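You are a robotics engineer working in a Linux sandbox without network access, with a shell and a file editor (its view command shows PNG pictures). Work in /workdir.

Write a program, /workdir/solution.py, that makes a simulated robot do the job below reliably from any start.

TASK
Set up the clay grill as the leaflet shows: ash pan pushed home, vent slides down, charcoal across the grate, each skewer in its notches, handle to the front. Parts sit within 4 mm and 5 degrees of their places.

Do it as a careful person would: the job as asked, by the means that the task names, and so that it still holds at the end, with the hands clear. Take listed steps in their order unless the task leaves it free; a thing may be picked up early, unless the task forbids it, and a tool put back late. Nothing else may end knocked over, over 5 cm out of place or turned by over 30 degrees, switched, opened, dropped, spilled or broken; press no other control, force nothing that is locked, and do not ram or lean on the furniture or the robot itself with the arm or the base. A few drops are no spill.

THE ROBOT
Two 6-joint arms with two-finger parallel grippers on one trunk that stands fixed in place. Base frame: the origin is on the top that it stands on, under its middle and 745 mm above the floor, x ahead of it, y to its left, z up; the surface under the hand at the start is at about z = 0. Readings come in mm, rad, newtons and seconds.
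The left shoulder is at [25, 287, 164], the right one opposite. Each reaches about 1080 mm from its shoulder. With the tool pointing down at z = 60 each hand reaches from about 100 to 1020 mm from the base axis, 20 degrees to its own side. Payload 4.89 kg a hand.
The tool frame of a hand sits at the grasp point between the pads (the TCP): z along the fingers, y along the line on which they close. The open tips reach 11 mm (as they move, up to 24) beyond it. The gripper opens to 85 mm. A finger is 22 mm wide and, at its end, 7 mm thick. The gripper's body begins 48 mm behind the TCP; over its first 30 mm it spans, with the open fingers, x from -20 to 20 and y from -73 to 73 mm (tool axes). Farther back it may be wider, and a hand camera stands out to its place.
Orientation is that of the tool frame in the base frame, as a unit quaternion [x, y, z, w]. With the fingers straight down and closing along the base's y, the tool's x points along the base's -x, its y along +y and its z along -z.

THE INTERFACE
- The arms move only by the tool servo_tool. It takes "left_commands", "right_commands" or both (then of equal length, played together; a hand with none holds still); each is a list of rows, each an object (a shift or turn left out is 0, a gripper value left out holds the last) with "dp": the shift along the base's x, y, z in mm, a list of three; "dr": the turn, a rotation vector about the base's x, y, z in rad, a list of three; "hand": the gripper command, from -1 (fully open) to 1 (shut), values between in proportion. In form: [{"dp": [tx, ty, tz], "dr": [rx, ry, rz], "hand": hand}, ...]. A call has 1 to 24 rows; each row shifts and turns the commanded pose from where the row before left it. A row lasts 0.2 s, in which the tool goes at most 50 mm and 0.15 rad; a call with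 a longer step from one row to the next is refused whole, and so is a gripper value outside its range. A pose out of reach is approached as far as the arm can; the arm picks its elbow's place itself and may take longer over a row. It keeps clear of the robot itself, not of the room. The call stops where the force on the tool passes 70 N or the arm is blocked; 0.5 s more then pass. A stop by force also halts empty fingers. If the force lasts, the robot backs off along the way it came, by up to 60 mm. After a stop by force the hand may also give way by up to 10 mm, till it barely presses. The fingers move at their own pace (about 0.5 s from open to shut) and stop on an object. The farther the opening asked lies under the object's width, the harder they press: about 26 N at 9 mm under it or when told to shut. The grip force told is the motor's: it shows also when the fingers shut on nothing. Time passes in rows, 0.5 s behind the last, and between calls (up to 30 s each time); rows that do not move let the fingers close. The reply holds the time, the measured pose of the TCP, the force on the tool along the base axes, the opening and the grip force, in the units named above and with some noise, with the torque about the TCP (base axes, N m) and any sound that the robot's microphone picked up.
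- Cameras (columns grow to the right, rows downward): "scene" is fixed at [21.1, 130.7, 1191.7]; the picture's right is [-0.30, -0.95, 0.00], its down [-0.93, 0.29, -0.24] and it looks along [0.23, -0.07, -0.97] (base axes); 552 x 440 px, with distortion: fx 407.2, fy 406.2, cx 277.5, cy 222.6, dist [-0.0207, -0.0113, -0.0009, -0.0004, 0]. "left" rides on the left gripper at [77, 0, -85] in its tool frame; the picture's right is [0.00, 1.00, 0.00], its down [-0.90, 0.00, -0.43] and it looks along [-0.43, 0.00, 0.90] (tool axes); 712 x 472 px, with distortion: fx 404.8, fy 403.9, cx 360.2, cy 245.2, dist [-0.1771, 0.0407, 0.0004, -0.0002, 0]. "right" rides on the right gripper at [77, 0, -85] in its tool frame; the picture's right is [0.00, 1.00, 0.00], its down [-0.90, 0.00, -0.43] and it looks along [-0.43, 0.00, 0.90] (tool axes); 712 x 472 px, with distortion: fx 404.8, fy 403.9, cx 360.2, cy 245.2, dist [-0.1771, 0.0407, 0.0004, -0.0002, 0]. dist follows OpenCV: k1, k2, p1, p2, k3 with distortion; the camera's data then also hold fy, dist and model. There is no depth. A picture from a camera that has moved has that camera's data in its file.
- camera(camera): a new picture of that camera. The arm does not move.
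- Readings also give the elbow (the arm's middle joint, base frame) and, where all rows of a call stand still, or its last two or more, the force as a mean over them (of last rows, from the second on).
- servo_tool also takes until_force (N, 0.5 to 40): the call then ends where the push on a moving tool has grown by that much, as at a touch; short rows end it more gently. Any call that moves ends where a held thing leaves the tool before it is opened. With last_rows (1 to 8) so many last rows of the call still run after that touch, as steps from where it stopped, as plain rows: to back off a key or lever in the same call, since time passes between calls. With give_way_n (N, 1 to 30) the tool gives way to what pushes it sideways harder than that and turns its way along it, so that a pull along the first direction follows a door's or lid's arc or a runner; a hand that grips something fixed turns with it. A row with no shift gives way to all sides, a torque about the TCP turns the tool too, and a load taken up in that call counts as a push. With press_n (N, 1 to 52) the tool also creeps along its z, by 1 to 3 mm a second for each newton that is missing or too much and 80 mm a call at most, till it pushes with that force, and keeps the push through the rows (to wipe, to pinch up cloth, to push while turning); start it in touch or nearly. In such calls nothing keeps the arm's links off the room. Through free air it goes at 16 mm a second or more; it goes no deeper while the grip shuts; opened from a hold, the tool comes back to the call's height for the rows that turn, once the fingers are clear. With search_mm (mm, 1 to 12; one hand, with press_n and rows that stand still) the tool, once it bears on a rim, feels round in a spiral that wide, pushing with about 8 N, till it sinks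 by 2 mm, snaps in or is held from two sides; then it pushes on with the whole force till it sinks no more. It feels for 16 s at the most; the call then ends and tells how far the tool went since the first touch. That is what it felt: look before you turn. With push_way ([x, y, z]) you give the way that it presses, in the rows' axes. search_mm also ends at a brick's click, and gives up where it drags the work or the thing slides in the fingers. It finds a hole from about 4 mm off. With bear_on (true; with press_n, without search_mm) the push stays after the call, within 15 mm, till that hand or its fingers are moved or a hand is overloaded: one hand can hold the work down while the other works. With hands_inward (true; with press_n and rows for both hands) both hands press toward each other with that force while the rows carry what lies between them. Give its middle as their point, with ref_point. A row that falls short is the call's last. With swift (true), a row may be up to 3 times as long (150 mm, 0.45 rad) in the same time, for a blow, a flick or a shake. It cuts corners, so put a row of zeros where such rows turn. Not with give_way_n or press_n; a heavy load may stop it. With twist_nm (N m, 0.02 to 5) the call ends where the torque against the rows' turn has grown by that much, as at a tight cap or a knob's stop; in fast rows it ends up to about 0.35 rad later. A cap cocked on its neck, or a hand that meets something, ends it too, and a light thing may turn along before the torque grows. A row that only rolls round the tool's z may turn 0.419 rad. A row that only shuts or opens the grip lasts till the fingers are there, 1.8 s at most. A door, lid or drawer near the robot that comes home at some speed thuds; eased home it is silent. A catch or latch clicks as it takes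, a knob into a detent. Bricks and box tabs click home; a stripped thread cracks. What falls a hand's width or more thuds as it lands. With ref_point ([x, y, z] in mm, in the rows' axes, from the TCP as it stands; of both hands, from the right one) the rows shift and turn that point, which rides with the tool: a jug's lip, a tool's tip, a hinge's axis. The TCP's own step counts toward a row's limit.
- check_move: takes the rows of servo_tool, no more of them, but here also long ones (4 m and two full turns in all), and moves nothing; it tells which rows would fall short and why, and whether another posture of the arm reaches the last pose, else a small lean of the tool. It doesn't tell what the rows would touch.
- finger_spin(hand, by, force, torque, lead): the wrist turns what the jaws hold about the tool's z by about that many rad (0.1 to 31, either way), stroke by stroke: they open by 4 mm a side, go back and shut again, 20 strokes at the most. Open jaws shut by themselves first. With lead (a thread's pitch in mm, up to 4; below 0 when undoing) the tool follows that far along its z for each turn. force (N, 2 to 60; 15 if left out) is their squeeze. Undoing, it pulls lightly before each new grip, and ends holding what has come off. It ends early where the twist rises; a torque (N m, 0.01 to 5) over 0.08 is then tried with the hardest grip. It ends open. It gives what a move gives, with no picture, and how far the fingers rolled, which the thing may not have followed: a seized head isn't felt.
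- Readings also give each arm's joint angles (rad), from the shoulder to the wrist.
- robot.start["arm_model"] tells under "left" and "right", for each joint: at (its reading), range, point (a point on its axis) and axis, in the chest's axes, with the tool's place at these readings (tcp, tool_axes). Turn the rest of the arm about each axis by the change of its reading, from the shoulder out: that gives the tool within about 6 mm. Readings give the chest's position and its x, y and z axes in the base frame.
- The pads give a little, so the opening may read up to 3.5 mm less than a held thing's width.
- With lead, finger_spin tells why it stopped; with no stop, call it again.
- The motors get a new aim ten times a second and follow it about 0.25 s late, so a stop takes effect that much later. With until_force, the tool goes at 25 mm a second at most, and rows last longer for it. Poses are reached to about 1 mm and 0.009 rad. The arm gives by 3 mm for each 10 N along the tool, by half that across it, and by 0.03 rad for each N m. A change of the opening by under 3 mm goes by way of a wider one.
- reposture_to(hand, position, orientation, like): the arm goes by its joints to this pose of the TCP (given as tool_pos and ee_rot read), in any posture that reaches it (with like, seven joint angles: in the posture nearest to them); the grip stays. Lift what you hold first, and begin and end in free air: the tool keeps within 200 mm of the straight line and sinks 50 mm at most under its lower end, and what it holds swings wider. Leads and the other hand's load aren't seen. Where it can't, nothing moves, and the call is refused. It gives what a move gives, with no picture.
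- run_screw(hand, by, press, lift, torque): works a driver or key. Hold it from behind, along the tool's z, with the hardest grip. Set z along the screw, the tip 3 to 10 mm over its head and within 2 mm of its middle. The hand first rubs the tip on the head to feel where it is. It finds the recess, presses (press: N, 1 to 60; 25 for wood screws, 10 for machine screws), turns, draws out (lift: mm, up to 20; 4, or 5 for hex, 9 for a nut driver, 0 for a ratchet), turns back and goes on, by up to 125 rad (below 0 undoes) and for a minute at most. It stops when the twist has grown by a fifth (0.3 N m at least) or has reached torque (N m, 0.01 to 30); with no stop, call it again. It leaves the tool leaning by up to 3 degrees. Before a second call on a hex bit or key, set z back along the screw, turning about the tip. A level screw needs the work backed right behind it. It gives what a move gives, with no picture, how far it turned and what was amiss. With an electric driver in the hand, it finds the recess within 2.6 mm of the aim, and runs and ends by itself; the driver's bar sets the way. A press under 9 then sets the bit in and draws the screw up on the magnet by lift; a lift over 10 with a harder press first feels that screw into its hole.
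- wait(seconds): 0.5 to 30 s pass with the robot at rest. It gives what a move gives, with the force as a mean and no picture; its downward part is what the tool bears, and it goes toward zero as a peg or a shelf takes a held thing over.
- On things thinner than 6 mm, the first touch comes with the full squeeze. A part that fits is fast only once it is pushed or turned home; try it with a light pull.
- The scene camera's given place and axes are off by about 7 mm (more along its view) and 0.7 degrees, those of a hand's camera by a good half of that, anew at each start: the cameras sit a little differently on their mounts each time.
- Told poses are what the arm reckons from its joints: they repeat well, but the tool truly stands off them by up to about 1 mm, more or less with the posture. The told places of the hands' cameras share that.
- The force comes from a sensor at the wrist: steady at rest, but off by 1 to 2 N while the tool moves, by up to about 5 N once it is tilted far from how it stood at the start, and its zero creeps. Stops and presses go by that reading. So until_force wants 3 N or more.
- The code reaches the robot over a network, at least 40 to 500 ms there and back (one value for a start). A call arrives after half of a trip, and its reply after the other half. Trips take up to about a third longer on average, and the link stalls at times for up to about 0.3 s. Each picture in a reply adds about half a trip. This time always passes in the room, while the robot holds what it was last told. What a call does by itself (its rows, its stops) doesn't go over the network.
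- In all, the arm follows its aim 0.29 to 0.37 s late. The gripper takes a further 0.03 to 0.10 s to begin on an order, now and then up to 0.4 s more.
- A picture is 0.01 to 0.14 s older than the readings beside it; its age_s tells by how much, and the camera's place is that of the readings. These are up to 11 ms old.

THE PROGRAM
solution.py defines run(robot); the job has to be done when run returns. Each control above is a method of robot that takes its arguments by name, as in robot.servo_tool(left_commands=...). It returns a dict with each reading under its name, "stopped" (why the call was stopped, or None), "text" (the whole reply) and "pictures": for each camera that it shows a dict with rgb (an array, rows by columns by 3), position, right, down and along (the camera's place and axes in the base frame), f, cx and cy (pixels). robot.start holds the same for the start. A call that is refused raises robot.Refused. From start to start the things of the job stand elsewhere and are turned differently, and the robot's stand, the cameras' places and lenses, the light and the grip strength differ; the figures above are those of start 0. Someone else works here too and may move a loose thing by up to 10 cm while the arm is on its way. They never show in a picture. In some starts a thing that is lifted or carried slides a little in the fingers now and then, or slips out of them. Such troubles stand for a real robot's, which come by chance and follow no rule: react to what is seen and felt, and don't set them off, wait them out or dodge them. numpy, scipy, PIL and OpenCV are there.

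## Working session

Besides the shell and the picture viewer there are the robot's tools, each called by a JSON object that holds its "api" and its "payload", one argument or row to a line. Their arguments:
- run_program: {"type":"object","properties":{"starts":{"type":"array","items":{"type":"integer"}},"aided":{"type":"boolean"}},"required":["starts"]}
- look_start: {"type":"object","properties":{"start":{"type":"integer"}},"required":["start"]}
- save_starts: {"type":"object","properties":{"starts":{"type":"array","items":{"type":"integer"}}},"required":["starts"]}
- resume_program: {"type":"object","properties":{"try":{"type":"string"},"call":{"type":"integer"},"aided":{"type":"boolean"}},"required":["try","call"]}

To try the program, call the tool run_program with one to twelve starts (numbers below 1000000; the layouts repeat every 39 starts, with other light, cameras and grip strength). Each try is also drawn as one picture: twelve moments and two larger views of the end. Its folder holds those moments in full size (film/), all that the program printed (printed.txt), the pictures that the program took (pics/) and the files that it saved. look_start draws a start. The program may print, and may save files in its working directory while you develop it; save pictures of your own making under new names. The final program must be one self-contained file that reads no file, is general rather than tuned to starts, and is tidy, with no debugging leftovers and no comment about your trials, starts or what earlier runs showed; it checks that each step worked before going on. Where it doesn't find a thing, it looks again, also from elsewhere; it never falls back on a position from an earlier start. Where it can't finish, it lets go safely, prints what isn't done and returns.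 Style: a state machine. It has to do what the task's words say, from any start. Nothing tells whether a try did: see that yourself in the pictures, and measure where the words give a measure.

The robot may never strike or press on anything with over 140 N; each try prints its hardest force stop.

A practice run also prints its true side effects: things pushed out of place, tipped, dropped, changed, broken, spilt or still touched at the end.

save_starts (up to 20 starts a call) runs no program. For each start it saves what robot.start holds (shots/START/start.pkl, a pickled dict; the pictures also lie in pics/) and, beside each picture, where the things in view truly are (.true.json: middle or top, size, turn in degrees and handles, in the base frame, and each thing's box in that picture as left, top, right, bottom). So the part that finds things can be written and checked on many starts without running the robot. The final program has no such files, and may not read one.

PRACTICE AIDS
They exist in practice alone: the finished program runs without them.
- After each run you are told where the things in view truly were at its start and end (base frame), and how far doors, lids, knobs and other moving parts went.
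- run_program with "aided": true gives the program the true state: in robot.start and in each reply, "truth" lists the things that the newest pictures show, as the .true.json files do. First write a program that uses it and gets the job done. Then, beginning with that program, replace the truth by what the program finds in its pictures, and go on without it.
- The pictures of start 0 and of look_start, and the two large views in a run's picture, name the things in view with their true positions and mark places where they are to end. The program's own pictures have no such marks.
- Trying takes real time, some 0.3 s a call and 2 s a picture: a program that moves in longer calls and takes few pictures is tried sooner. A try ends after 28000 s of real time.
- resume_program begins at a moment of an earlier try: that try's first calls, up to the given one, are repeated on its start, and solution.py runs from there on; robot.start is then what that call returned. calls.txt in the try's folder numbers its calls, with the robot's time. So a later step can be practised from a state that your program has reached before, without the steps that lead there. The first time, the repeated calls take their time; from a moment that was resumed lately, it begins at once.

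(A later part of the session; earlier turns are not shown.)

```bash
cd /workdir; wc -l dev/src/*.py; ls runs | tail -15; cat dev/build.sh
```

```text
   199 dev/src/10_geometry.py
   192 dev/src/20_shapes.py
   151 dev/src/30_arm.py
   238 dev/src/40_hand.py
   453 dev/src/50_vision.py
   174 dev/src/60_workshop.py
   332 dev/src/62_plan.py
   509 dev/src/70_job.py
  2248 total
038_start49
038_start77
038_start80
039_start116
039_start78
039_start79
039_start81
039_start82
039_start83
039_start84
039_start85
039_start86
039_start87
039_start88
039_start89
#!/bin/bash
# usage: build.sh [extra files]  -> solution.py (and dev/sol.py for offline import)
cd /workdir
cat dev/src/*.py > dev/sol.py
cat dev/src/*.py "$@" > solution.py
python3 -m py_compile solution.py
```

```bash
cd /workdir; cat dev/src/70_job.py
```

```text
# -------------------------------------------------------------------------- the state machine

PARTS = Counter([FRAME, PAN, GRATE, LOG, LOG, LOG, BAR, BAR, DISH, *SKEWERS, SLIDE, SLIDE])
WHOLE_TABLE = (0, 820), (-880, 680)
SURVEY = [(520, 30), (230, 30), (230, 330), (520, 330)], [(520, -570), (230, -570), (230, -270), (520, -270)]
ALL_ROUND = (0, 0, 420), (-100, 0, 320), (50, 87, 320), (50, -87, 320)
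ASLANT = -0.6, 0.6
HELD_FAST = np.array([0.8, 0.5, 0.2, 0.15 * DEG, 0.25 * DEG, 0.4 * DEG])
HELD_SLID = np.array([3.5, 0.8, 3.5, 0.4 * DEG, 4.5 * DEG, 1.0 * DEG])
SLIPS = [turn(Y, tip * DEG) @ shift(z=sink) for tip in (0, -9, 9, -20, 20) for sink in (0, 7)]
JOLTS = [shift(x, y, z) for x, y in ((0, 0), (8, 0), (-8, 0), (0, 8), (0, -8)) for z in (0, 9)]
MISTAKES = [turn(Z, math.pi), shift(20), shift(-20), shift(y=24), shift(y=-24)]
PROBES = (0, 0), (0, 0), (1.3, 0), (-1.3, 0), (0, 1.3), (0, -1.3)
LONGEST_PUSH = 42.0
PATIENCE = 30


def around(point, reach):
    return (point[0] - reach, point[0] + reach), (point[1] - reach, point[1] + reach)


class Job:
    """Each state is a method that does one thing, checks it and returns the next state."""

    def __init__(self, robot):
        self.robot = robot
        self.shop = Workshop(robot)
        self.planner = Planner(self.shop)
        self.views, self.leads, self.suspects, self.lookouts, self.disproved = [], [], [], [], []
        self.plan, self.tries, self.setbacks, self.pushed = None, 0, 0, 0.0
        self.rejected, self.doubts = Counter(), []
        self.surveyed = self.reviewed = False

    def run(self):
        state = self.survey
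        while state:
            try:
                state = state()
            except (Setback, self.robot.Refused) as trouble:
                print("Setback:", trouble)
                self.setbacks += 1
                if self.setbacks > PATIENCE + 3:
                    break
                state = self.recover
        undone = [goal.name for goal in GOALS if goal.name not in self.shop.seated or goal.name in self.doubts]
        print("Not done: " + ", ".join(undone) if undone else "The grill is set up.")

    # ---- getting to know the table

    def survey(self):
        """Pictures the whole table from above."""
        shop = self.shop
        self.views = [view for hand, spots in zip(shop.hands, SURVEY) for spot in spots
                      for view in shop.look_down(hand, *spot, 480)]
        if not all(self.views_of(hand) for hand in shop.hands):
            raise Setback("a hand finds no way over the table")
        return self.find_grill

    def views_of(self, hand):
        return [view for view in self.views if view.mount is hand.mount]

    def find_grill(self):
        """Finds the two tall things, so that the hands can come lower."""
        shop = self.shop
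        for hand in shop.hands:
            calibrate_by_pads(self.views_of(hand))
        shop.things = []
        area = WHOLE_TABLE
        for shape in (GRILL, LEAFLET):
            found = likely_places(self.views, shape, area, shop.solid(), 1)
            if not found:
                raise Setback(f"the {shape.name} is not to be seen")
            shop.things.append(Placed(shape, found[0][1]))
            x, y = found[0][1][:2, 3]
            area = (x - 150, x + 450), (y - 550, y + 600)
        shop.grill, shop.leaflet = shop.things
        shop.fence()
        return self.calibrate

    def calibrate(self):
        """Learns how each camera sits on its hand, from close views of the grill's rim."""
        shop, views = self.shop, list(self.views)
        for hand in shop.hands[::-1]:
            top, close = shop.grill.pose[:3, 3] + 115 * Z, []
            for heading, height in ((-1.3, 240), (0, 190), (1.3, 240)):
                way = np.array([math.cos(heading), math.sin(heading), 0])
                poses = [station(top - 40 * way + (height + more) * Z, top + 45 * way, heading) for more in (0, 60)]
                close += shop.look_from(hand, poses)
            if calibrate_by_grill(self.views_of(hand) + close, shop.grill) < 0.7:
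                raise Setback("the grill is not where it was seen")
            views += close
        locate(views, shop.leaflet, shop.grill.solid(), spread_of(3, 1))
        return self.find_front

    def find_front(self):
        """Tells the grill's front from its back by the seal over the slot."""
        shop, grill = self.shop, self.shop.grill
        if grill.pose[0, 1] < 0:
            grill.pose = grill.pose @ turn(Z, math.pi)
        front = front_shown(self.views, grill.pose)
        for far in (130, 190):
            if front is None:
                views = shop.look_near(moved(grill.pose, SEAL), [260 * Z - far * grill.pose[:3, 1]])
                front = front_shown(views, grill.pose)
        if front is None:
            raise Setback("the grill's near side is not to be seen")
        if not front:
            grill.pose = grill.pose @ turn(Z, math.pi)
        return self.find_parts

    def missing(self):
        return PARTS - Counter(thing.shape for thing in self.shop.things)

    def search(self, views, area):
        """Adds those of the missing parts to what is known that some views show standing in an area."""
        shop, middle = self.shop, self.shop.grill.pose[1, 3]
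        area = np.clip(area, [[0], [middle - 640]], [[850], [middle + 600]])
        for shape, count in self.missing().items() if views else ():
            for thing in find_standing(views, shape, area, shop.solid(), count, shop.ground):
                if all(apart(thing.pose, old.pose)[0] > 12 for old in self.disproved if old.shape is shape):
                    shop.things.append(thing)

    def plan_sweep(self):
        """Lists the spots from above which the cameras see all of the table, ever more closely."""
        middle = self.shop.grill.pose[1, 3]
        self.lookouts = [(hand, x, middle + hand.arm.side * far, height)
                         for height in (480, 400, 330) for hand in self.shop.hands
                         for far in np.arange(0.3 * height, 560, 0.6 * height)
                         for x in np.arange(220, 700, 0.55 * height)]

    def find_parts(self):
        """Looks for the parts in the survey's views, together and one by one."""
        self.search(self.views, around(self.shop.grill.pose[:2, 3], 700))
        for view in self.views:
            self.search([view], around(view.eye(), 300))
        self.surveyed = True
        self.plan_sweep()
        return self.take_stock

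    def take_stock(self):
        """Where a part is missing, looks first where it was lost and then all over the table."""
        self.leads = [lead for lead in self.leads if lead.shape in self.missing()]
        if self.leads:
            return self.inspect
        if self.suspects:
            return self.second_look
        if self.lookouts and set(self.missing()) - {DISH}:
            return self.sweep
        self.shop.fence()
        return self.choose

    def sweep(self):
        for view in self.shop.look_down(*self.lookouts.pop(0)):
            self.search([view], around(view.eye(), 300))
        return self.take_stock

    def lose(self, thing):
        if thing in self.shop.things:
            self.shop.remove(thing)
        self.leads.append(thing)
        self.plan_sweep()

    def inspect(self):
        """Looks from all round at the place where a part was lost, and at what it may have struck."""
        shop, lead = self.shop, self.leads.pop()
        spot = lead.pose[:3, 3] * (1, 1, 0)
        views, area = shop.look_near(spot, ALL_ROUND), around(spot, 220)
        shop.follow_grill(views, 2)
        self.recheck(views, spot)
        self.search(views, area)
        for shape in self.missing() if views else ():
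            shop.things += self.hunt(views, shape, area, lead)
        return self.take_stock

    def hunt(self, views, shape, area, lead):
        """A part that has toppled, lies on others or is stuck on its way in, as a list of one or none."""
        shop = self.shop
        solid, bed = shop.solid(), shop.bed()
        seeds = [pose for level in (0, 64, 118) for _, pose in likely_places(views, shape, area, solid, 3, level, 0.3)]
        seeds += [standing(*lead.pose[:2, 3], yaw_of(lead.pose)), *tumbles(views, shape, area, solid)]
        fallen = [settled(shape, seed, bed) for seed in seeds]
        stuck = [pose for goal in GOALS if goal.shape is shape and goal.name not in shop.seated
                 for pose in stepwise(entry_poses(goal, shop.base(goal)), 10)]
        found = [*fits_from(views, shape, fallen, solid, shop.room()),
                 *fits_from(views, shape, stuck, solid, shop.room(shop.grill, *shop.all(FRAME)))]
        found.sort(key=lambda pair: pair[0] * (1 if at_rest(pair[1], bed) else 0.6))
        return [thing for _, thing in found[-1:]]

    def recheck(self, views, spot):
        """Measures the loose parts near a spot anew, and notes the seated ones that seem out of place."""
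        shop = self.shop
        for thing in shop.loose(*GRIPS):
            if thing.solid().distance(spot[None])[0] < 150:
                self.measure(views, thing, shop.solid(thing), 2.5)
        for goal in GOALS:
            if goal.name in shop.seated and goal.name not in self.doubts:
                pose, (share, seen), flaw = self.reassess(views, goal)
                if seen > 8 and (flaw if share > 0.6 else not shop.covered(goal)):
                    self.suspects.append((goal, pose))

    def reassess(self, views, goal):
        """Where some views show a seated part: its pose, the support for that and what is wrong with it."""
        thing = self.shop.seated[goal.name]
        copy = Placed(thing.shape, thing.pose)
        fit = self.gauge(views, copy, self.shop.solid(thing))
        return copy.pose, fit, self.flaw(copy, goal, 2.2 if self.shop.covered(goal) else 1.2)

    def second_look(self):
        """Looks closely at a seated part that seemed out of place; it counts as loose if that is borne out."""
        shop, (goal, seemed) = self.shop, self.suspects.pop(0)
        thing = shop.seated.get(goal.name)
        if thing:
            views = shop.look_into(goal, ASLANT)
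            shop.follow_grill(views, 2)
            pose, (share, seen), flaw = self.reassess(views, goal)
            if seen > 30 and share < 0.45:
                self.lose(thing)
            elif flaw and share > SURE and apart(pose, seemed)[0] < 3:
                print("Moved:", flaw)
                thing.pose = pose
                shop.unseat(thing)
        return self.take_stock

    # ---- putting one part in its place

    def choose(self):
        """Plans the next move toward the leaflet's first open step."""
        shop = self.shop
        goal = next((goal for goal in GOALS if goal.name not in shop.seated), None)
        if goal is None:
            return self.finish if self.reviewed else self.review
        if goal.shape is PAN and self.pushed < LONGEST_PUSH and self.planner.push_needed()[1]:
            return self.make_room
        place = (shop.base(goal) @ goal.place)[:3, 3]
        almost = [thing for thing in shop.loose(goal.shape) if math.dist(thing.pose[:3, 3], place) < 12]
        if almost and not self.flaw(almost[0], goal):
            shop.seated[goal.name] = almost[0]
            return self.choose
        self.plan = None if almost and self.rejected[goal.name] > 3 else self.planner.next_move(goal)
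        self.tries, self.reviewed = 0, False
        if self.plan:
            return self.approach
        if almost:
            shop.seated[goal.name] = almost[0]
            self.doubts.append(goal.name)
            return self.choose
        print(f"There is no way to bring the {goal.name} to its place." if shop.loose(goal.shape)
              else f"The {goal.name} is not to be seen.")
        return self.finish

    def make_room(self):
        """Pushes the leaflet a little to the side, where it stands in the ash pan's way."""
        shop, leaflet = self.shop, self.shop.leaflet
        side, far = self.planner.push_needed()
        far = min(far + 4, LONGEST_PUSH - self.pushed)
        self.pushed += far
        edge = moved(leaflet.pose, (side * 210, 0, 130))
        hands = sorted(shop.hands, key=lambda hand: math.dist(hand.arm.base, edge))
        for hand, push in itertools.product(hands, PUSHES[side]):
            start, end = (leaflet.pose @ shift(-side * way) @ push.tool for way in (0, PUSH_GAP + far))
            if Space(hand.arm, shop.room(leaflet), None, [0]).least([start, end]) < 5:
                continue
            if shop.reach(hand, shift(z=80) @ start, [start, end]):
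                hand.set_gap(0)
                hand.feel_to([start], 15, "the leaflet's edge")
                hand.follow([end], step=3, until_force=8)
                leaflet.pose = leaflet.pose @ shift(-side * max(0, apart(start, hand.pose)[0] - PUSH_GAP))
                hand.move([start, shift(z=80) @ start], step=15)
                hand.set_gap(FULL_GAP)
                views = shop.look_near(edge, [leaflet.pose[:3, :3] @ (0, far, 300) for far in (-60, -200)])
                locate(views, leaflet, shop.solid(leaflet), spread_of(3, 2))
                break
        return self.choose

    def measure(self, views, thing, solid, sideways):
        """Fits a loose thing anew. Where the newest view doesn't bear it out, it is lost."""
        tilted = thing.pose[2, 2] < 0.9999
        near, far = (spread_of(way, way * (40 / thing.shape.radius + 0.12), 0.3 + tilted, tilted)
                     for way in (sideways, 4))
        refit(views, thing, solid, near, far, [thing.pose @ mistake for mistake in MISTAKES])
        share, seen = support(views[-1:], thing, solid)
        if seen > 20 and share < 0.55:
            self.disproved.append(thing)
            self.lose(thing)
        return thing in self.shop.things

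    def approach(self):
        """Brings the hand before the thing and measures it anew, from afar and from close by."""
        shop, (_, thing, hand, grip, _, poses) = self.shop, self.plan
        hand.set_gap(FULL_GAP)
        if not any(shop.reach(hand, backed(thing.pose @ grip.tool, distance), poses)
                   for distance in (STANDOFF + 0.7 * thing.shape.radius, STANDOFF)):
            raise Setback(f"there is no way to the {thing.shape.name}")
        views = [shop.look(hand)]
        self.confirm(views, 2.5)
        hand.set_gap(grip.opening)
        hand.move([backed(thing.pose @ grip.tool, 34)])
        self.confirm(views + [shop.look(hand)], 1.25)
        return self.grip

    def confirm(self, views, sideways):
        """Makes sure that the thing to be taken stands as the plan has it."""
        _, thing, _, grip, _, poses = self.plan
        seen = self.measure(views, thing, self.shop.solid(thing), sideways)
        distance, angle = apart(thing.pose @ grip.tool, poses[0])
        if not seen or distance > 10 or angle > 12 * DEG:
            raise Setback(f"the {thing.shape.name} is not where it was seen")

    def grip(self):
        """Takes hold of the thing and lifts it clear."""
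        shop, (_, thing, hand, grip, *_) = self.shop, self.plan
        tool = thing.pose @ grip.tool
        lift = lift_off(hand.arm, shop.room(thing), thing, grip)
        if not lift and not shop.in_slot(thing):
            raise Setback(f"the {thing.shape.name} lies under something")
        hand.feel_to([backed(tool, 28), tool], 5, "the " + thing.shape.name)
        if thing.shape in SKEWERS:
            hand.pinch(grip.width)
        else:
            hand.set_gap(0)
        if not hand.holds() or not fits(hand.gap, grip):
            self.lose(thing)
            raise Setback(f"the fingers read {hand.gap} mm on the {thing.shape.name}")
        hand.load, hand.held_gap = Placed(thing.shape, inverse(hand.aim) @ thing.pose, held=True), hand.gap
        shop.remove(thing)
        if shop.in_slot(thing):
            self.withdraw()
        else:
            hand.move(lift, step=10)
        return self.carry

    def entry(self):
        """The tool poses that take the held part along its entry."""
        hand, goal = self.plan.hand, self.plan.goal
        return [pose @ inverse(hand.load.pose) for pose in entry_poses(goal, self.shop.base(goal))]

    def withdraw(self):
        """Takes the held part back along its entry, from where it has got to."""
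        hand, entry = self.plan.hand, self.entry()
        way = stepwise(entry, 6)[:-1]
        passed = np.argmin([apart(pose, hand.pose)[0] for pose in way])
        hand.move(way[:max(passed, 1)][::-1], step=12)

    def carry(self):
        if not self.shop.reach(self.plan.hand, self.entry()[0], self.entry()):
            raise Setback(f"there is no way to carry the {self.plan.goal.shape.name}")
        return self.align if self.plan.goal.name else self.seat

    def align(self):
        """Measures the part in the hand and the grill under it, until the part stands true before its entry."""
        shop, (_, thing, hand, grip, goal, _) = self.shop, self.plan
        views = []
        for _ in range(3):
            views.append(shop.look(hand))
            believed = hand.load.pose
            starts = [slip @ believed for slip in SLIPS]
            share = refit(views, hand.load, shop.solid(), HELD_FAST, HELD_SLID, starts).share
            if share < 0.48 or abs(hand.gap - hand.held_gap) > 1.5:
                hand.load.pose = believed
                raise Setback(f"the {thing.shape.name} is no longer held as it was taken")
            shop.follow_grill(views[-1:], 0.6, hand.load.solid().at(hand.pose))
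            held = grip._replace(tool=inverse(hand.load.pose))
            if place_room(hand.arm, shop.room(), MAST, held, goal, shop.base(goal))[0] < -3:
                raise Setback(f"the {thing.shape.name} has slid too far in the fingers")
            distance, angle = apart(hand.aim, self.entry()[0])
            hand.move(self.entry()[:1], step=8, spin=0.05)
            if distance < 2.5 and angle < 2 * DEG:
                break
        return self.seat

    def seat(self):
        """Moves the part along its entry until it meets something, which should be its place.

        The move ends sooner where the fingers' knuckles would shove the grill.
        """
        shop, (_, thing, hand, grip, goal, _) = self.shop, self.plan
        probe = shift(*shop.base(goal)[:3, :2] @ PROBES[self.tries])
        *way, home = [probe @ pose for pose in self.entry()]
        inward = unit(home[:3, 3] - way[-1][:3, 3])
        near, beyond = (shift(*depth * inward) @ home for depth in (-goal.short - 6, 3.5 if goal.name else 12))
        end = next((pose for pose in straight(beyond, near, 0.5)
                    if shop.grill.solid().gap(moved_balls(pose, bulk_of(hand_balls(grip.width)))) > 1.2), near)
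        if not hand.follow([*way, near], step=4, until_force=goal.push):
            hand.follow([end], step=1.5, until_force=goal.push)
        if not hand.holds():
            raise Setback(f"the {thing.shape.name} has left the fingers")
        short = (home[:3, 3] - hand.pose[:3, 3]) @ inward
        if short < goal.short or not goal.name:
            return self.release
        self.tries += 1
        self.withdraw()
        if self.tries == len(PROBES):
            raise Setback(f"the {thing.shape.name} stays {short:.0f} mm short of its place")
        return self.align

    def release(self):
        """Lets go of the part and draws the hand back."""
        shop, (_, thing, hand, grip, goal, _) = self.shop, self.plan
        thing.pose = shop.base(goal) @ goal.place
        hand.load = None
        shop.things.append(thing)
        hand.set_gap(release_gap(grip))
        hand.move([backed(hand.aim, 25)], step=8)
        hand.move([backed(hand.aim, STANDOFF - 25)])
        hand.set_gap(FULL_GAP)
        return self.verify if goal.name else self.sight_grill

    def verify(self):
        """Looks from two sides, in doubt from four, whether the part sits in its place; else it counts as loose."""
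        shop, (_, thing, hand, _, goal, _) = self.shop, self.plan
        views = [shop.look(hand)]
        for ways in ([0], ASLANT):
            views += shop.look_into(goal, ways)
            grill = shop.follow_grill(views, 3)
            thing.pose = shop.base(goal) @ goal.place
            seen = (grill.seen < 60 or grill.share > 0.5) and self.gauge(views, thing, shop.solid(thing)).share > 0.5
            if seen and not self.flaw(thing, goal):
                shop.seated[goal.name] = thing
                return self.choose
        if not seen:
            self.lose(thing)
            raise Setback(f"the {goal.name} is not seen in its place")
        self.rejected[goal.name] += 1
        raise Setback(self.flaw(thing, goal))

    def gauge(self, views, thing, solid):
        """Fits a part that should sit where it is believed to, but may stand proud or askew."""
        starts = [jolt @ thing.pose for jolt in JOLTS]
        return refit(views, thing, solid, spread_of(1.2, 1, 0.5, 0.2), spread_of(3, 3, 3, 2), starts)

    def flaw(self, thing, goal, lenience=1.0):
        """How far a part is off its place, in words; None where it sits well. It can't sink into its seat."""
        place = self.shop.base(goal) @ goal.place
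        step, spin = min((difference(place, thing.pose @ spin) for spin in thing.shape.turns),
                         key=lambda pair: np.linalg.norm(pair[1]))
        angle = np.linalg.norm(spin) / DEG
        if max(math.hypot(*step[:2]) / 3.2, step[2] / 3.5, -step[2] / 6, angle / 4) > lenience:
            return f"the {goal.name} lies {np.linalg.norm(step):.0f} mm and {angle:.0f} degrees off its place"
        return None

    def review(self):
        """Looks over the finished grill once more."""
        shop = self.shop
        spot = shop.grill.pose[:3, 3] + 60 * Z
        views = shop.look_near(spot, ALL_ROUND[1:])
        shop.follow_grill(views, 2)
        self.recheck(views, spot)
        self.reviewed = True
        return self.take_stock

    # ---- after a setback

    def recover(self):
        """Sets down what a hand still holds, or frees the hand and looks again."""
        shop = self.shop
        reply = self.robot.wait(seconds=1)
        for hand in shop.hands:
            hand.read(reply)
            hand.aim = hand.pose
        if self.plan:
            self.planner.shun(self.plan)
            hand = self.plan.hand
            if hand.load and hand.holds():
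                plan = self.planner.set_down(self.plan) if self.setbacks < PATIENCE else None
                self.plan, self.tries = plan or self.plan, 0
                return self.carry if plan else self.let_go
        return self.free_hand

    def let_go(self):
        """Lowers what a hand holds until it rests on something."""
        hand = self.plan.hand
        lowest = moved(hand.pose @ hand.load.pose, hand.load.shape.balls[:, :3])[:, 2].min()
        hand.follow([shift(z=-lowest - 3) @ hand.aim], step=4, until_force=4)
        return self.free_hand

    def free_hand(self):
        """Opens the working hand and draws it back from the things."""
        if self.plan:
            (_, thing, hand, grip, *_), self.plan = self.plan, None
            if hand.load:
                thing.pose, hand.load = hand.pose @ hand.load.pose, None
                self.lose(thing)
            if hand.gap < release_gap(grip):
                hand.set_gap(release_gap(grip))
            if self.shop.space(hand).clearance(backed(hand.aim)) > self.shop.space(hand).clearance(hand.aim):
                hand.follow([backed(hand.aim)], step=15)
            hand.set_gap(FULL_GAP)
        if self.setbacks >= PATIENCE:
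            return self.finish
        return self.sight_grill if self.surveyed else self.survey

    def sight_grill(self):
        """Makes sure of the grill's place, for it may have been shifted."""
        shop = self.shop
        views = shop.look_near(shop.grill.pose[:3, 3], [(0, 0, 420)])
        shop.follow_grill(views, 3, far=105)
        return self.take_stock

    def finish(self):
        """Takes both hands out of the way."""
        for hand in self.shop.hands:
            self.shop.retire(hand)
        return None


def run(robot):
    Job(robot).run()
```

```bash
cd /workdir; cat dev/src/62_plan.py
```

```text
# ------------------------------------------------------------------------------ grips and goals

Grip = namedtuple("Grip", "tool width opening cost")
Goal = namedtuple("Goal", "name shape place entries seen_from push short on", defaults=(None, 5.0, 3.5, None))
Plan = namedtuple("Plan", "cost thing hand grip goal poses")
STANDOFF, LIFT = 70.0, 22.0
SIDESTEPS = [(0, 0)] + [far * turn(Z, way * math.pi / 4)[:2, 0] for far in (12, 28) for way in range(8)]


def grips_at(shape, tip, yaw, pitches, width, best=0, cost=0.0, roll=0, spare=(22, 10)):
    """Grips whose lowest finger corner is at a point; the pitch turns them about the closing line.

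    With yaw 0 they close along y, the camera on the side of -x, and a pitch above 0 leans the
    hand toward +x. A grip costs more the less the camera sees of the part in it.
    """
    grips = []
    for pitch, extra in itertools.product(pitches, spare):
        lean, opening = pitch * DEG, min(width + extra, FULL_GAP)
        corner = 4 + 7 * (math.cos(lean) + abs(math.sin(lean)))
        tool = (shift(*tip) @ turn(Z, yaw * DEG) @ turn(X, roll * DEG) @ shift(z=corner) @ turn(Y, lean)
                @ DOWN @ shift(z=11 - tip_reach(width)))
        if shape.solid.gap(moved_balls(tool, hand_balls(opening))) > 1.5:
            price = cost + abs(pitch - best) / 10 + 2 * (extra != spare[0])
            grips += [Grip(spin @ tool, width, opening, price) for spin in shape.turns]
    return grips


def slide_grips():
    """Grips on the tab, by which the slide can go in, and others, by which it can be set elsewhere or upright."""
    grips = []
    for z, cost in ((8, 0), (19, 2)):
        grips += grips_at(SLIDE, (7, 0, z), 0, (-15, -8, 0, 7, 13, 20, 30, 35), 10, 12, cost, spare=(18, 10))
        grips += grips_at(SLIDE, (7, 0, z), 180, (-30, -20, -10, 0, 8, 15), 10, -15, cost + 3, spare=(18, 10))
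    for yaw, way in ((0, 1), (180, -1)):
        steep = way * np.array([45, 60, 75, 90])
        grips += grips_at(SLIDE, (4, 0, 14), yaw, steep, 10, cost=4, spare=(14,))
        grips += grips_at(SLIDE, (-13.5, 0, 17), yaw, -steep, 50, cost=6, spare=(14,))
    for y, yaw in itertools.product((-18, 18), (-90, 90)):
        grips += grips_at(SLIDE, (-13.5, y, 22), yaw, (0, 20, -20, *steep, *-steep), 3, cost=6, spare=(14,))
    return grips


def skewer_grips(shape):
    """Grips across two pieces of the food, which is soft; the thin stick can only be taken with the full squeeze."""
    depths = (4 - shape.height, 0), (-5, 1), (-2.5, 4)
    return [grip for y, yaw, (z, cost) in itertools.product((-13, 13), (-90, 90), depths)
            for grip in grips_at(shape, (0, y, z), yaw, (-45, -30, -15, 0, 15, 30, 45), 2 * shape.height,
                                 cost=cost + 2 * (y * yaw < 0), spare=(16, 9))]


GRIPS = {
    PAN: grips_at(PAN, (0, -62, 3), -90, (-10, 0, 10, 18, 22, 26, 30, 35, 40), 7.6, best=30)
    + grips_at(PAN, (0, -62, 3), 90, (-30, -22, -15, -8, 0, 10), 7.6, best=-20, cost=3),
    SLIDE: slide_grips(),
    GRATE: grips_at(GRATE, (0, 0, 8), 90, (-50, -40, -30, -20, -10, 0, 10, 20, 30, 40, 50), 70, spare=(15,)),
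    LOG: grips_at(LOG, (0, 0, -7.5), 90, (-20, -10, 0, 10, 20, 30), 41)
    + grips_at(LOG, (0, 0, -13), 90, (-45, -30, -15, 0, 15, 30, 45), 41)
    + grips_at(LOG, (0, 0, -3.5), 90, (0,), 41, cost=12, spare=(22, 6))
    + [grip for roll in (-30, 30)
       for grip in grips_at(LOG, (0, 0, -1), 90, (-20, 0, 20), 35.6, cost=3, roll=roll, spare=(10,))],
    FRAME: [grip for side in (-1, 1)
            for grip in grips_at(FRAME, (-24 * side, -60.5, 3.5), 90 - 90 * side, (0,), 22)],
    BAR: [grip for x, cost in ((-22, 0), (22, 1), (-44, 3), (44, 4))
          for grip in grips_at(BAR, (x, 0, 2.5), 0, (-20, 0, 12, 24, 34), 12, 5, cost, spare=(18, 10))],
    **{shape: skewer_grips(shape) for shape in SKEWERS},
}


# The shut fingers beside the leaflet's left or right edge, half way up.
PUSH_GAP = 10.0
PUSHES = {side: grips_at(LEAFLET, (side * (223.5 + PUSH_GAP), -1, 125), 90, (-35, -25, -15), 0, spare=(0,))
          for side in (-1, 1)}


# A toppled slide that the hand can't set quite upright is let go tipped, but so that it falls onto its foot.
TIPS = {SLIDE: [shift(z=7) @ turn(axis, 18 * DEG) for axis in (X, -X, Y, -Y)]}


def from_above(height):
    return [[shift(z=height), shift()]]


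def slide_goal(name, side):
    entries = [[shift(8 * side, 0, 54), shift(z=46), shift()]]
    return Goal(name, SLIDE, standing(140.5 * side, 0, (1 - side) * math.pi / 2, 30), entries, (120 * side, 0, 200))


def log_goal(name, side):
    """An outer log is let down tipped a little about its inner edge, which keeps the knuckles off the rim."""
    edge = shift(55.7 * side, 0, 64)
    tipped = edge @ turn(Y, -3.5 * DEG * side) @ inverse(edge)
    return Goal(name, LOG, shift(66 * side, 0, 81.8), [[shift(z=70) @ tipped, tipped]], (-66 * side or 70, 0, 200),
                short=8)


def pan_entry(side):
    """The slot is hardly wider than the pan: one corner goes in first and rests on its wall, then the other."""
    corner = (72, -8, 5), (72, 7, 5), (77, 7, 5), (77, 8, 0)
    return [*(standing(side * x, depth - 67.5, side * yaw * DEG, 5) @ shift(-75 * side, -47.3)
              for x, depth, yaw in corner), shift(0, -95, 5), shift(0, -25, 2), shift(z=1.5)]


# The leaflet's steps in order. Places are in the grill's frame: x to the right from its front, y back.
GOALS = [
    Goal("ash pan", PAN, shift(0, -24.7, 26), [pan_entry(-1), pan_entry(1)], (0, -120, 200), push=6),
    slide_goal("right vent slide", 1),
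    slide_goal("left vent slide", -1),
    Goal("grate", GRATE, shift(z=58), from_above(74), (60, 25, 220)),
    log_goal("left log", -1),
    log_goal("right log", 1),
    log_goal("middle log", 0),
    Goal("rim frame", FRAME, shift(z=103), from_above(30), (70, 90, 220), short=10.3),
    *(Goal(name + " bar", BAR, shift(0, y, 119), from_above(28), (0, -2 * y, 200), short=5.5, on="rim frame")
      for name, y in (("back", 55), ("front", -55))),
    *(Goal(shape.name, shape, shift(x, 0, 130), from_above(30), (-1.6 * x or 100, 0, 190), push=3.5, short=5)
      for shape, x in zip(SKEWERS, (-66, 0, 66))),
]

# Where nothing loose may stand while a part goes in, in the grill's frame.
LANES = {PAN: box(92, (-250, -68), (22, 130)), SLIDE: doubled(box((125, 178), 40, (24, 130)))}


def entry_poses(goal, base):
    """The part's poses from the first point of its entry to its place."""
    return [base @ step @ goal.place for step in goal.entries[0]]


def fits(gap, grip):
    """Whether the fingers' gap is that of a grip on its thing."""
    return max(grip.width - 3.5, 1) < gap < grip.width + 2


def release_gap(grip):
    return min(grip.width + 5, FULL_GAP)


def backed(tool, distance=STANDOFF):
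    return tool @ shift(z=-distance)


def lift_off(arm, solid, thing, grip):
    """The tool poses on which a thing comes clear: straight up or, under an overhang, aside first; or None."""
    tool, skin = thing.pose @ grip.tool, moved_balls(thing.pose, thing.shape.skin)
    space = Space(arm, solid, None, [grip.width], moved_balls(inverse(tool), skin))
    best, most = None, -2.5
    for x, y in SIDESTEPS:
        rise = next((z for z in np.arange(LIFT, 120, 10) if solid.gap(moved_balls(shift(x, y, z), skin)) > 8), LIFT)
        way = [step @ tool for step in (shift(z=4), shift(x, y, 4), shift(x, y, rise))]
        room = space.least(stepwise(way, 4), most)
        if room > most + 0.5:
            best, most = way, room
        if most > 2:
            break
    return best


def pick_room(arm, solid, thing, grip):
    """The free room of a grip on a thing, and the tool poses that belong to it."""
    tool = thing.pose @ grip.tool
    poses = [tool, backed(tool, 15), backed(tool, 40), shift(z=LIFT) @ tool, backed(tool)]
    room = Space(arm, solid, None, (grip.width, grip.opening)).least(poses[:4])
    if room > 0:
        room = min(room, Space(arm, solid + thing.solid(), None, (FULL_GAP,)).clearance(poses[4]))
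    return room, poses


def place_room(arm, solid, loose, grip, goal, base):
    """The free room for a grip on the way into a goal; the part itself only minds loose things."""
    parts = entry_poses(goal, base)
    parts[-1] = shift(z=goal.short - 1 if goal.name and goal.short > 5 else 0) @ parts[-1]
    way = stepwise(parts, 35)[::-1]
    poses = [part @ grip.tool for part in way] + [backed(parts[-1] @ grip.tool)]
    room = Space(arm, solid, None, (grip.width, release_gap(grip))).least(poses, -3.0)
    return min(room, *(loose.gap(moved_balls(part, goal.shape.balls)) for part in way)), poses


def crowding(room):
    """The cost of having little room."""
    return 12 / (1 + room)


class Planner:
    """Chooses the part, the hand and the grip for a goal, or a move that makes it possible."""

    def __init__(self, shop):
        self.shop = shop
        self.failures = Counter()

    def shun(self, plan):
        """Makes a grip that has failed dearer."""
        self.failures[plan.hand, id(plan.grip)] += 1

    def grips(self, shape):
        """Each hand with each grip on a shape, and what that costs in itself."""
        return [(grip.cost + 3 * self.failures[hand, id(grip)], hand, grip)
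                for hand, grip in itertools.product(self.shop.hands, GRIPS[shape])]

    def bother(self, hand, poses):
        """The cost of keeping the other arm clear while a hand goes through some poses; None where it can't be."""
        joints = next(self.shop.parks(self.shop.other(hand), [poses[0], *poses[-2:]]), None)
        return None if joints is None else 4 * (joints[0] > PARKS[0][0])

    def takes(self, thing, grips, *without):
        """Those of some grips by which a thing can be taken where it stands, with their poses."""
        solid = self.shop.room(thing, *without)
        for cost, hand, grip in grips:
            room, poses = pick_room(hand.arm, solid, thing, grip)
            if room > 1.5 and (bother := self.bother(hand, poses)) is not None:
                blind = solid.crossed(moved(poses[2], CAMERA_MOUNT[:3, 3]), poses[0][None, :3, 3])[0]
                yield cost + crowding(room) + bother + 3 * blind, hand, grip, poses

    def puts(self, thing, hand, grip, goal, *without):
        """The ways in which a grip can bring a thing to a goal: cost, turned goal and poses."""
        shop = self.shop
        solid, base = shop.room(thing, *without), shop.base(goal)
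        loose = MAST + union(other.solid() for other in shop.loose() if other not in (thing, *without))
        for spin, entry in itertools.product(thing.shape.turns, goal.entries):
            turned = goal._replace(place=goal.place @ spin, entries=[entry])
            room, poses = place_room(hand.arm, solid, loose, grip, turned, base)
            if room > 0.5 and (bother := self.bother(hand, poses)) is not None:
                yield crowding(room) + bother, turned, poses

    def plans(self, thing, takes, goal):
        for cost, hand, grip, first in takes:
            for more, turned, second in self.puts(thing, hand, grip, goal):
                swing = np.abs(hand.arm.solve(first[0]) - hand.arm.solve(second[0])).max()
                yield Plan(cost + more + swing / 4, thing, hand, grip, turned, first)

    def cheapest(self, plans):
        """The cheapest plan for which there is a way to carry the thing."""
        for plan in sorted(plans, key=lambda plan: plan.cost)[:12]:
            arm, solid = plan.hand.arm, self.shop.room(plan.thing)
            load = moved_balls(inverse(plan.grip.tool), plan.thing.shape.balls)
            hover = entry_poses(plan.goal, self.shop.base(plan.goal))[0] @ plan.grip.tool
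            if self.shop.in_slot(plan.thing):
                return plan
            lift = lift_off(arm, solid, plan.thing, plan.grip)
            if lift and Space(arm, solid, None, [plan.grip.width], load).route(lift[-1], hover):
                return plan
        return None

    def direct(self, things, goal):
        return self.cheapest(plan for thing in things
                             for plan in self.plans(thing, self.takes(thing, self.grips(thing.shape)), goal))

    def spots(self, thing, near):
        """Goals on free places of the table, the nearest first."""
        shop, shape = self.shop, thing.shape
        lanes = union(lane for part, lane in LANES.items() if part is not shape and shop.loose(part))
        taken = (shop.solid(thing) + union(dish.solid() for dish in shop.all(DISH)) + MAST + shop.unknown
                 + lanes.at(shop.grill.pose))
        (x0, y0), (x1, y1) = (200, shop.extent[0, 1]), shop.extent[1] - (60, 0)
        points = itertools.product(np.arange(x0, x1, 40), np.arange(y0, y1, 40))
        for x, y in sorted(points, key=lambda point: math.dist(point, near[:2])):
            for yaw in np.arange(0, 360 // len(shape.turns), 30) * DEG:
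                pose = standing(x, y, yaw, shape.height)
                balls = moved_balls(pose, shape.balls)
                inside = ((balls[:, :2] > (x0, y0)) & (balls[:, :2] < (x1, y1))).all()
                if inside and taken.gap(balls) > 20:
                    tips = [pose @ tip @ inverse(pose) for tip in TIPS.get(shape, ()) if thing.pose[2, 2] < 0.7]
                    yield Goal(None, shape, pose, [[shift(z=25) @ way, way] for way in (shift(), *tips)], short=10)

    def detour(self, thing, takes, goal=None):
        """A plan that sets a thing down where it is out of the way, or from where it can go to a goal."""
        takes = sorted(takes, key=lambda take: take[0])
        seating = sorted((cost + more, hand.name, id(grip), hand, grip)
                         for cost, hand, grip in (self.grips(thing.shape) if goal else ())
                         for more, *_ in self.puts(thing, hand, grip, goal))
        seating = [(cost, hand, grip) for cost, _, _, hand, grip in seating]
        if not takes or goal and not seating:
            return None
        found = []
        for spot in self.spots(thing, thing.pose[:3, 3]):
            later = next(self.takes(Placed(thing.shape, spot.place), seating or self.grips(thing.shape), thing), None)
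            plan = later and next(self.plans(thing, takes, spot), None)
            if plan:
                found.append(plan._replace(cost=plan.cost + later[0]))
            if len(found) == 25:
                break
        return self.cheapest(found)

    def blockers(self, thing, goal):
        """The loose things without which a thing could be taken and brought to its goal."""
        shop, grips = self.shop, self.grips(thing.shape)
        others = [other for other in shop.loose() if other is not thing and other.shape in GRIPS]
        places = thing.pose[:3, 3], entry_poses(goal, shop.grill.pose)[0][:3, 3]
        others.sort(key=lambda other: min(math.dist(other.pose[:3, 3], place) for place in places))

        def works(without):
            return any(self.takes(thing, grips, *without)) and any(
                any(self.puts(thing, hand, grip, goal, *without)) for _, hand, grip in grips)

        if not works(others):
            return []
        for other in others[::-1]:
            if works([each for each in others if each is not other]):
                others.remove(other)
        return others

    def push_needed(self):
        """The side from which the leaflet has to be pushed to leave the ash pan's lane, and how far."""
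        grill, leaflet = self.shop.grill, self.shop.leaflet
        side = math.copysign(1, moved(inverse(leaflet.pose), grill.pose[:3, 3])[0])
        lane = LANES[PAN].at(inverse(leaflet.pose) @ grill.pose)
        return side, next((far for far in range(0, 60, 3)
                           if lane.gap(moved_balls(shift(-side * far), LEAFLET.balls)) > 0), 60)

    def next_move(self, goal):
        """The plan that brings a goal nearer: straight in, by way of a new grip, or after clearing the way."""
        things = self.shop.loose(goal.shape)
        places = [(self.shop.grill.pose @ each.place)[:2, 3] for each in GOALS if each.shape is goal.shape]
        things = [thing for thing in things
                  if any(math.dist(thing.pose[:2, 3], place) < 70 for place in places)] or things
        plan = self.direct(things, goal)
        for thing in things:
            plan = plan or self.detour(thing, self.takes(thing, self.grips(thing.shape)), goal)
        for thing in things:
            for other in () if plan else self.blockers(thing, goal):
                plan = plan or self.detour(other, self.takes(other, self.grips(other.shape)))
        return plan

    def set_down(self, plan):
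        """A plan that brings the thing in the hand to a free place on the table."""
        hand, thing = plan.hand, plan.thing
        grip = plan.grip._replace(tool=inverse(hand.load.pose))
        for spot in self.spots(thing, hand.pose[:3, 3]):
            for _, goal, poses in self.puts(thing, hand, grip, spot):
                if self.shop.space(hand, PARKS[1]).route(hand.aim, poses[-2]):
                    return plan._replace(goal=goal)
        return None
```

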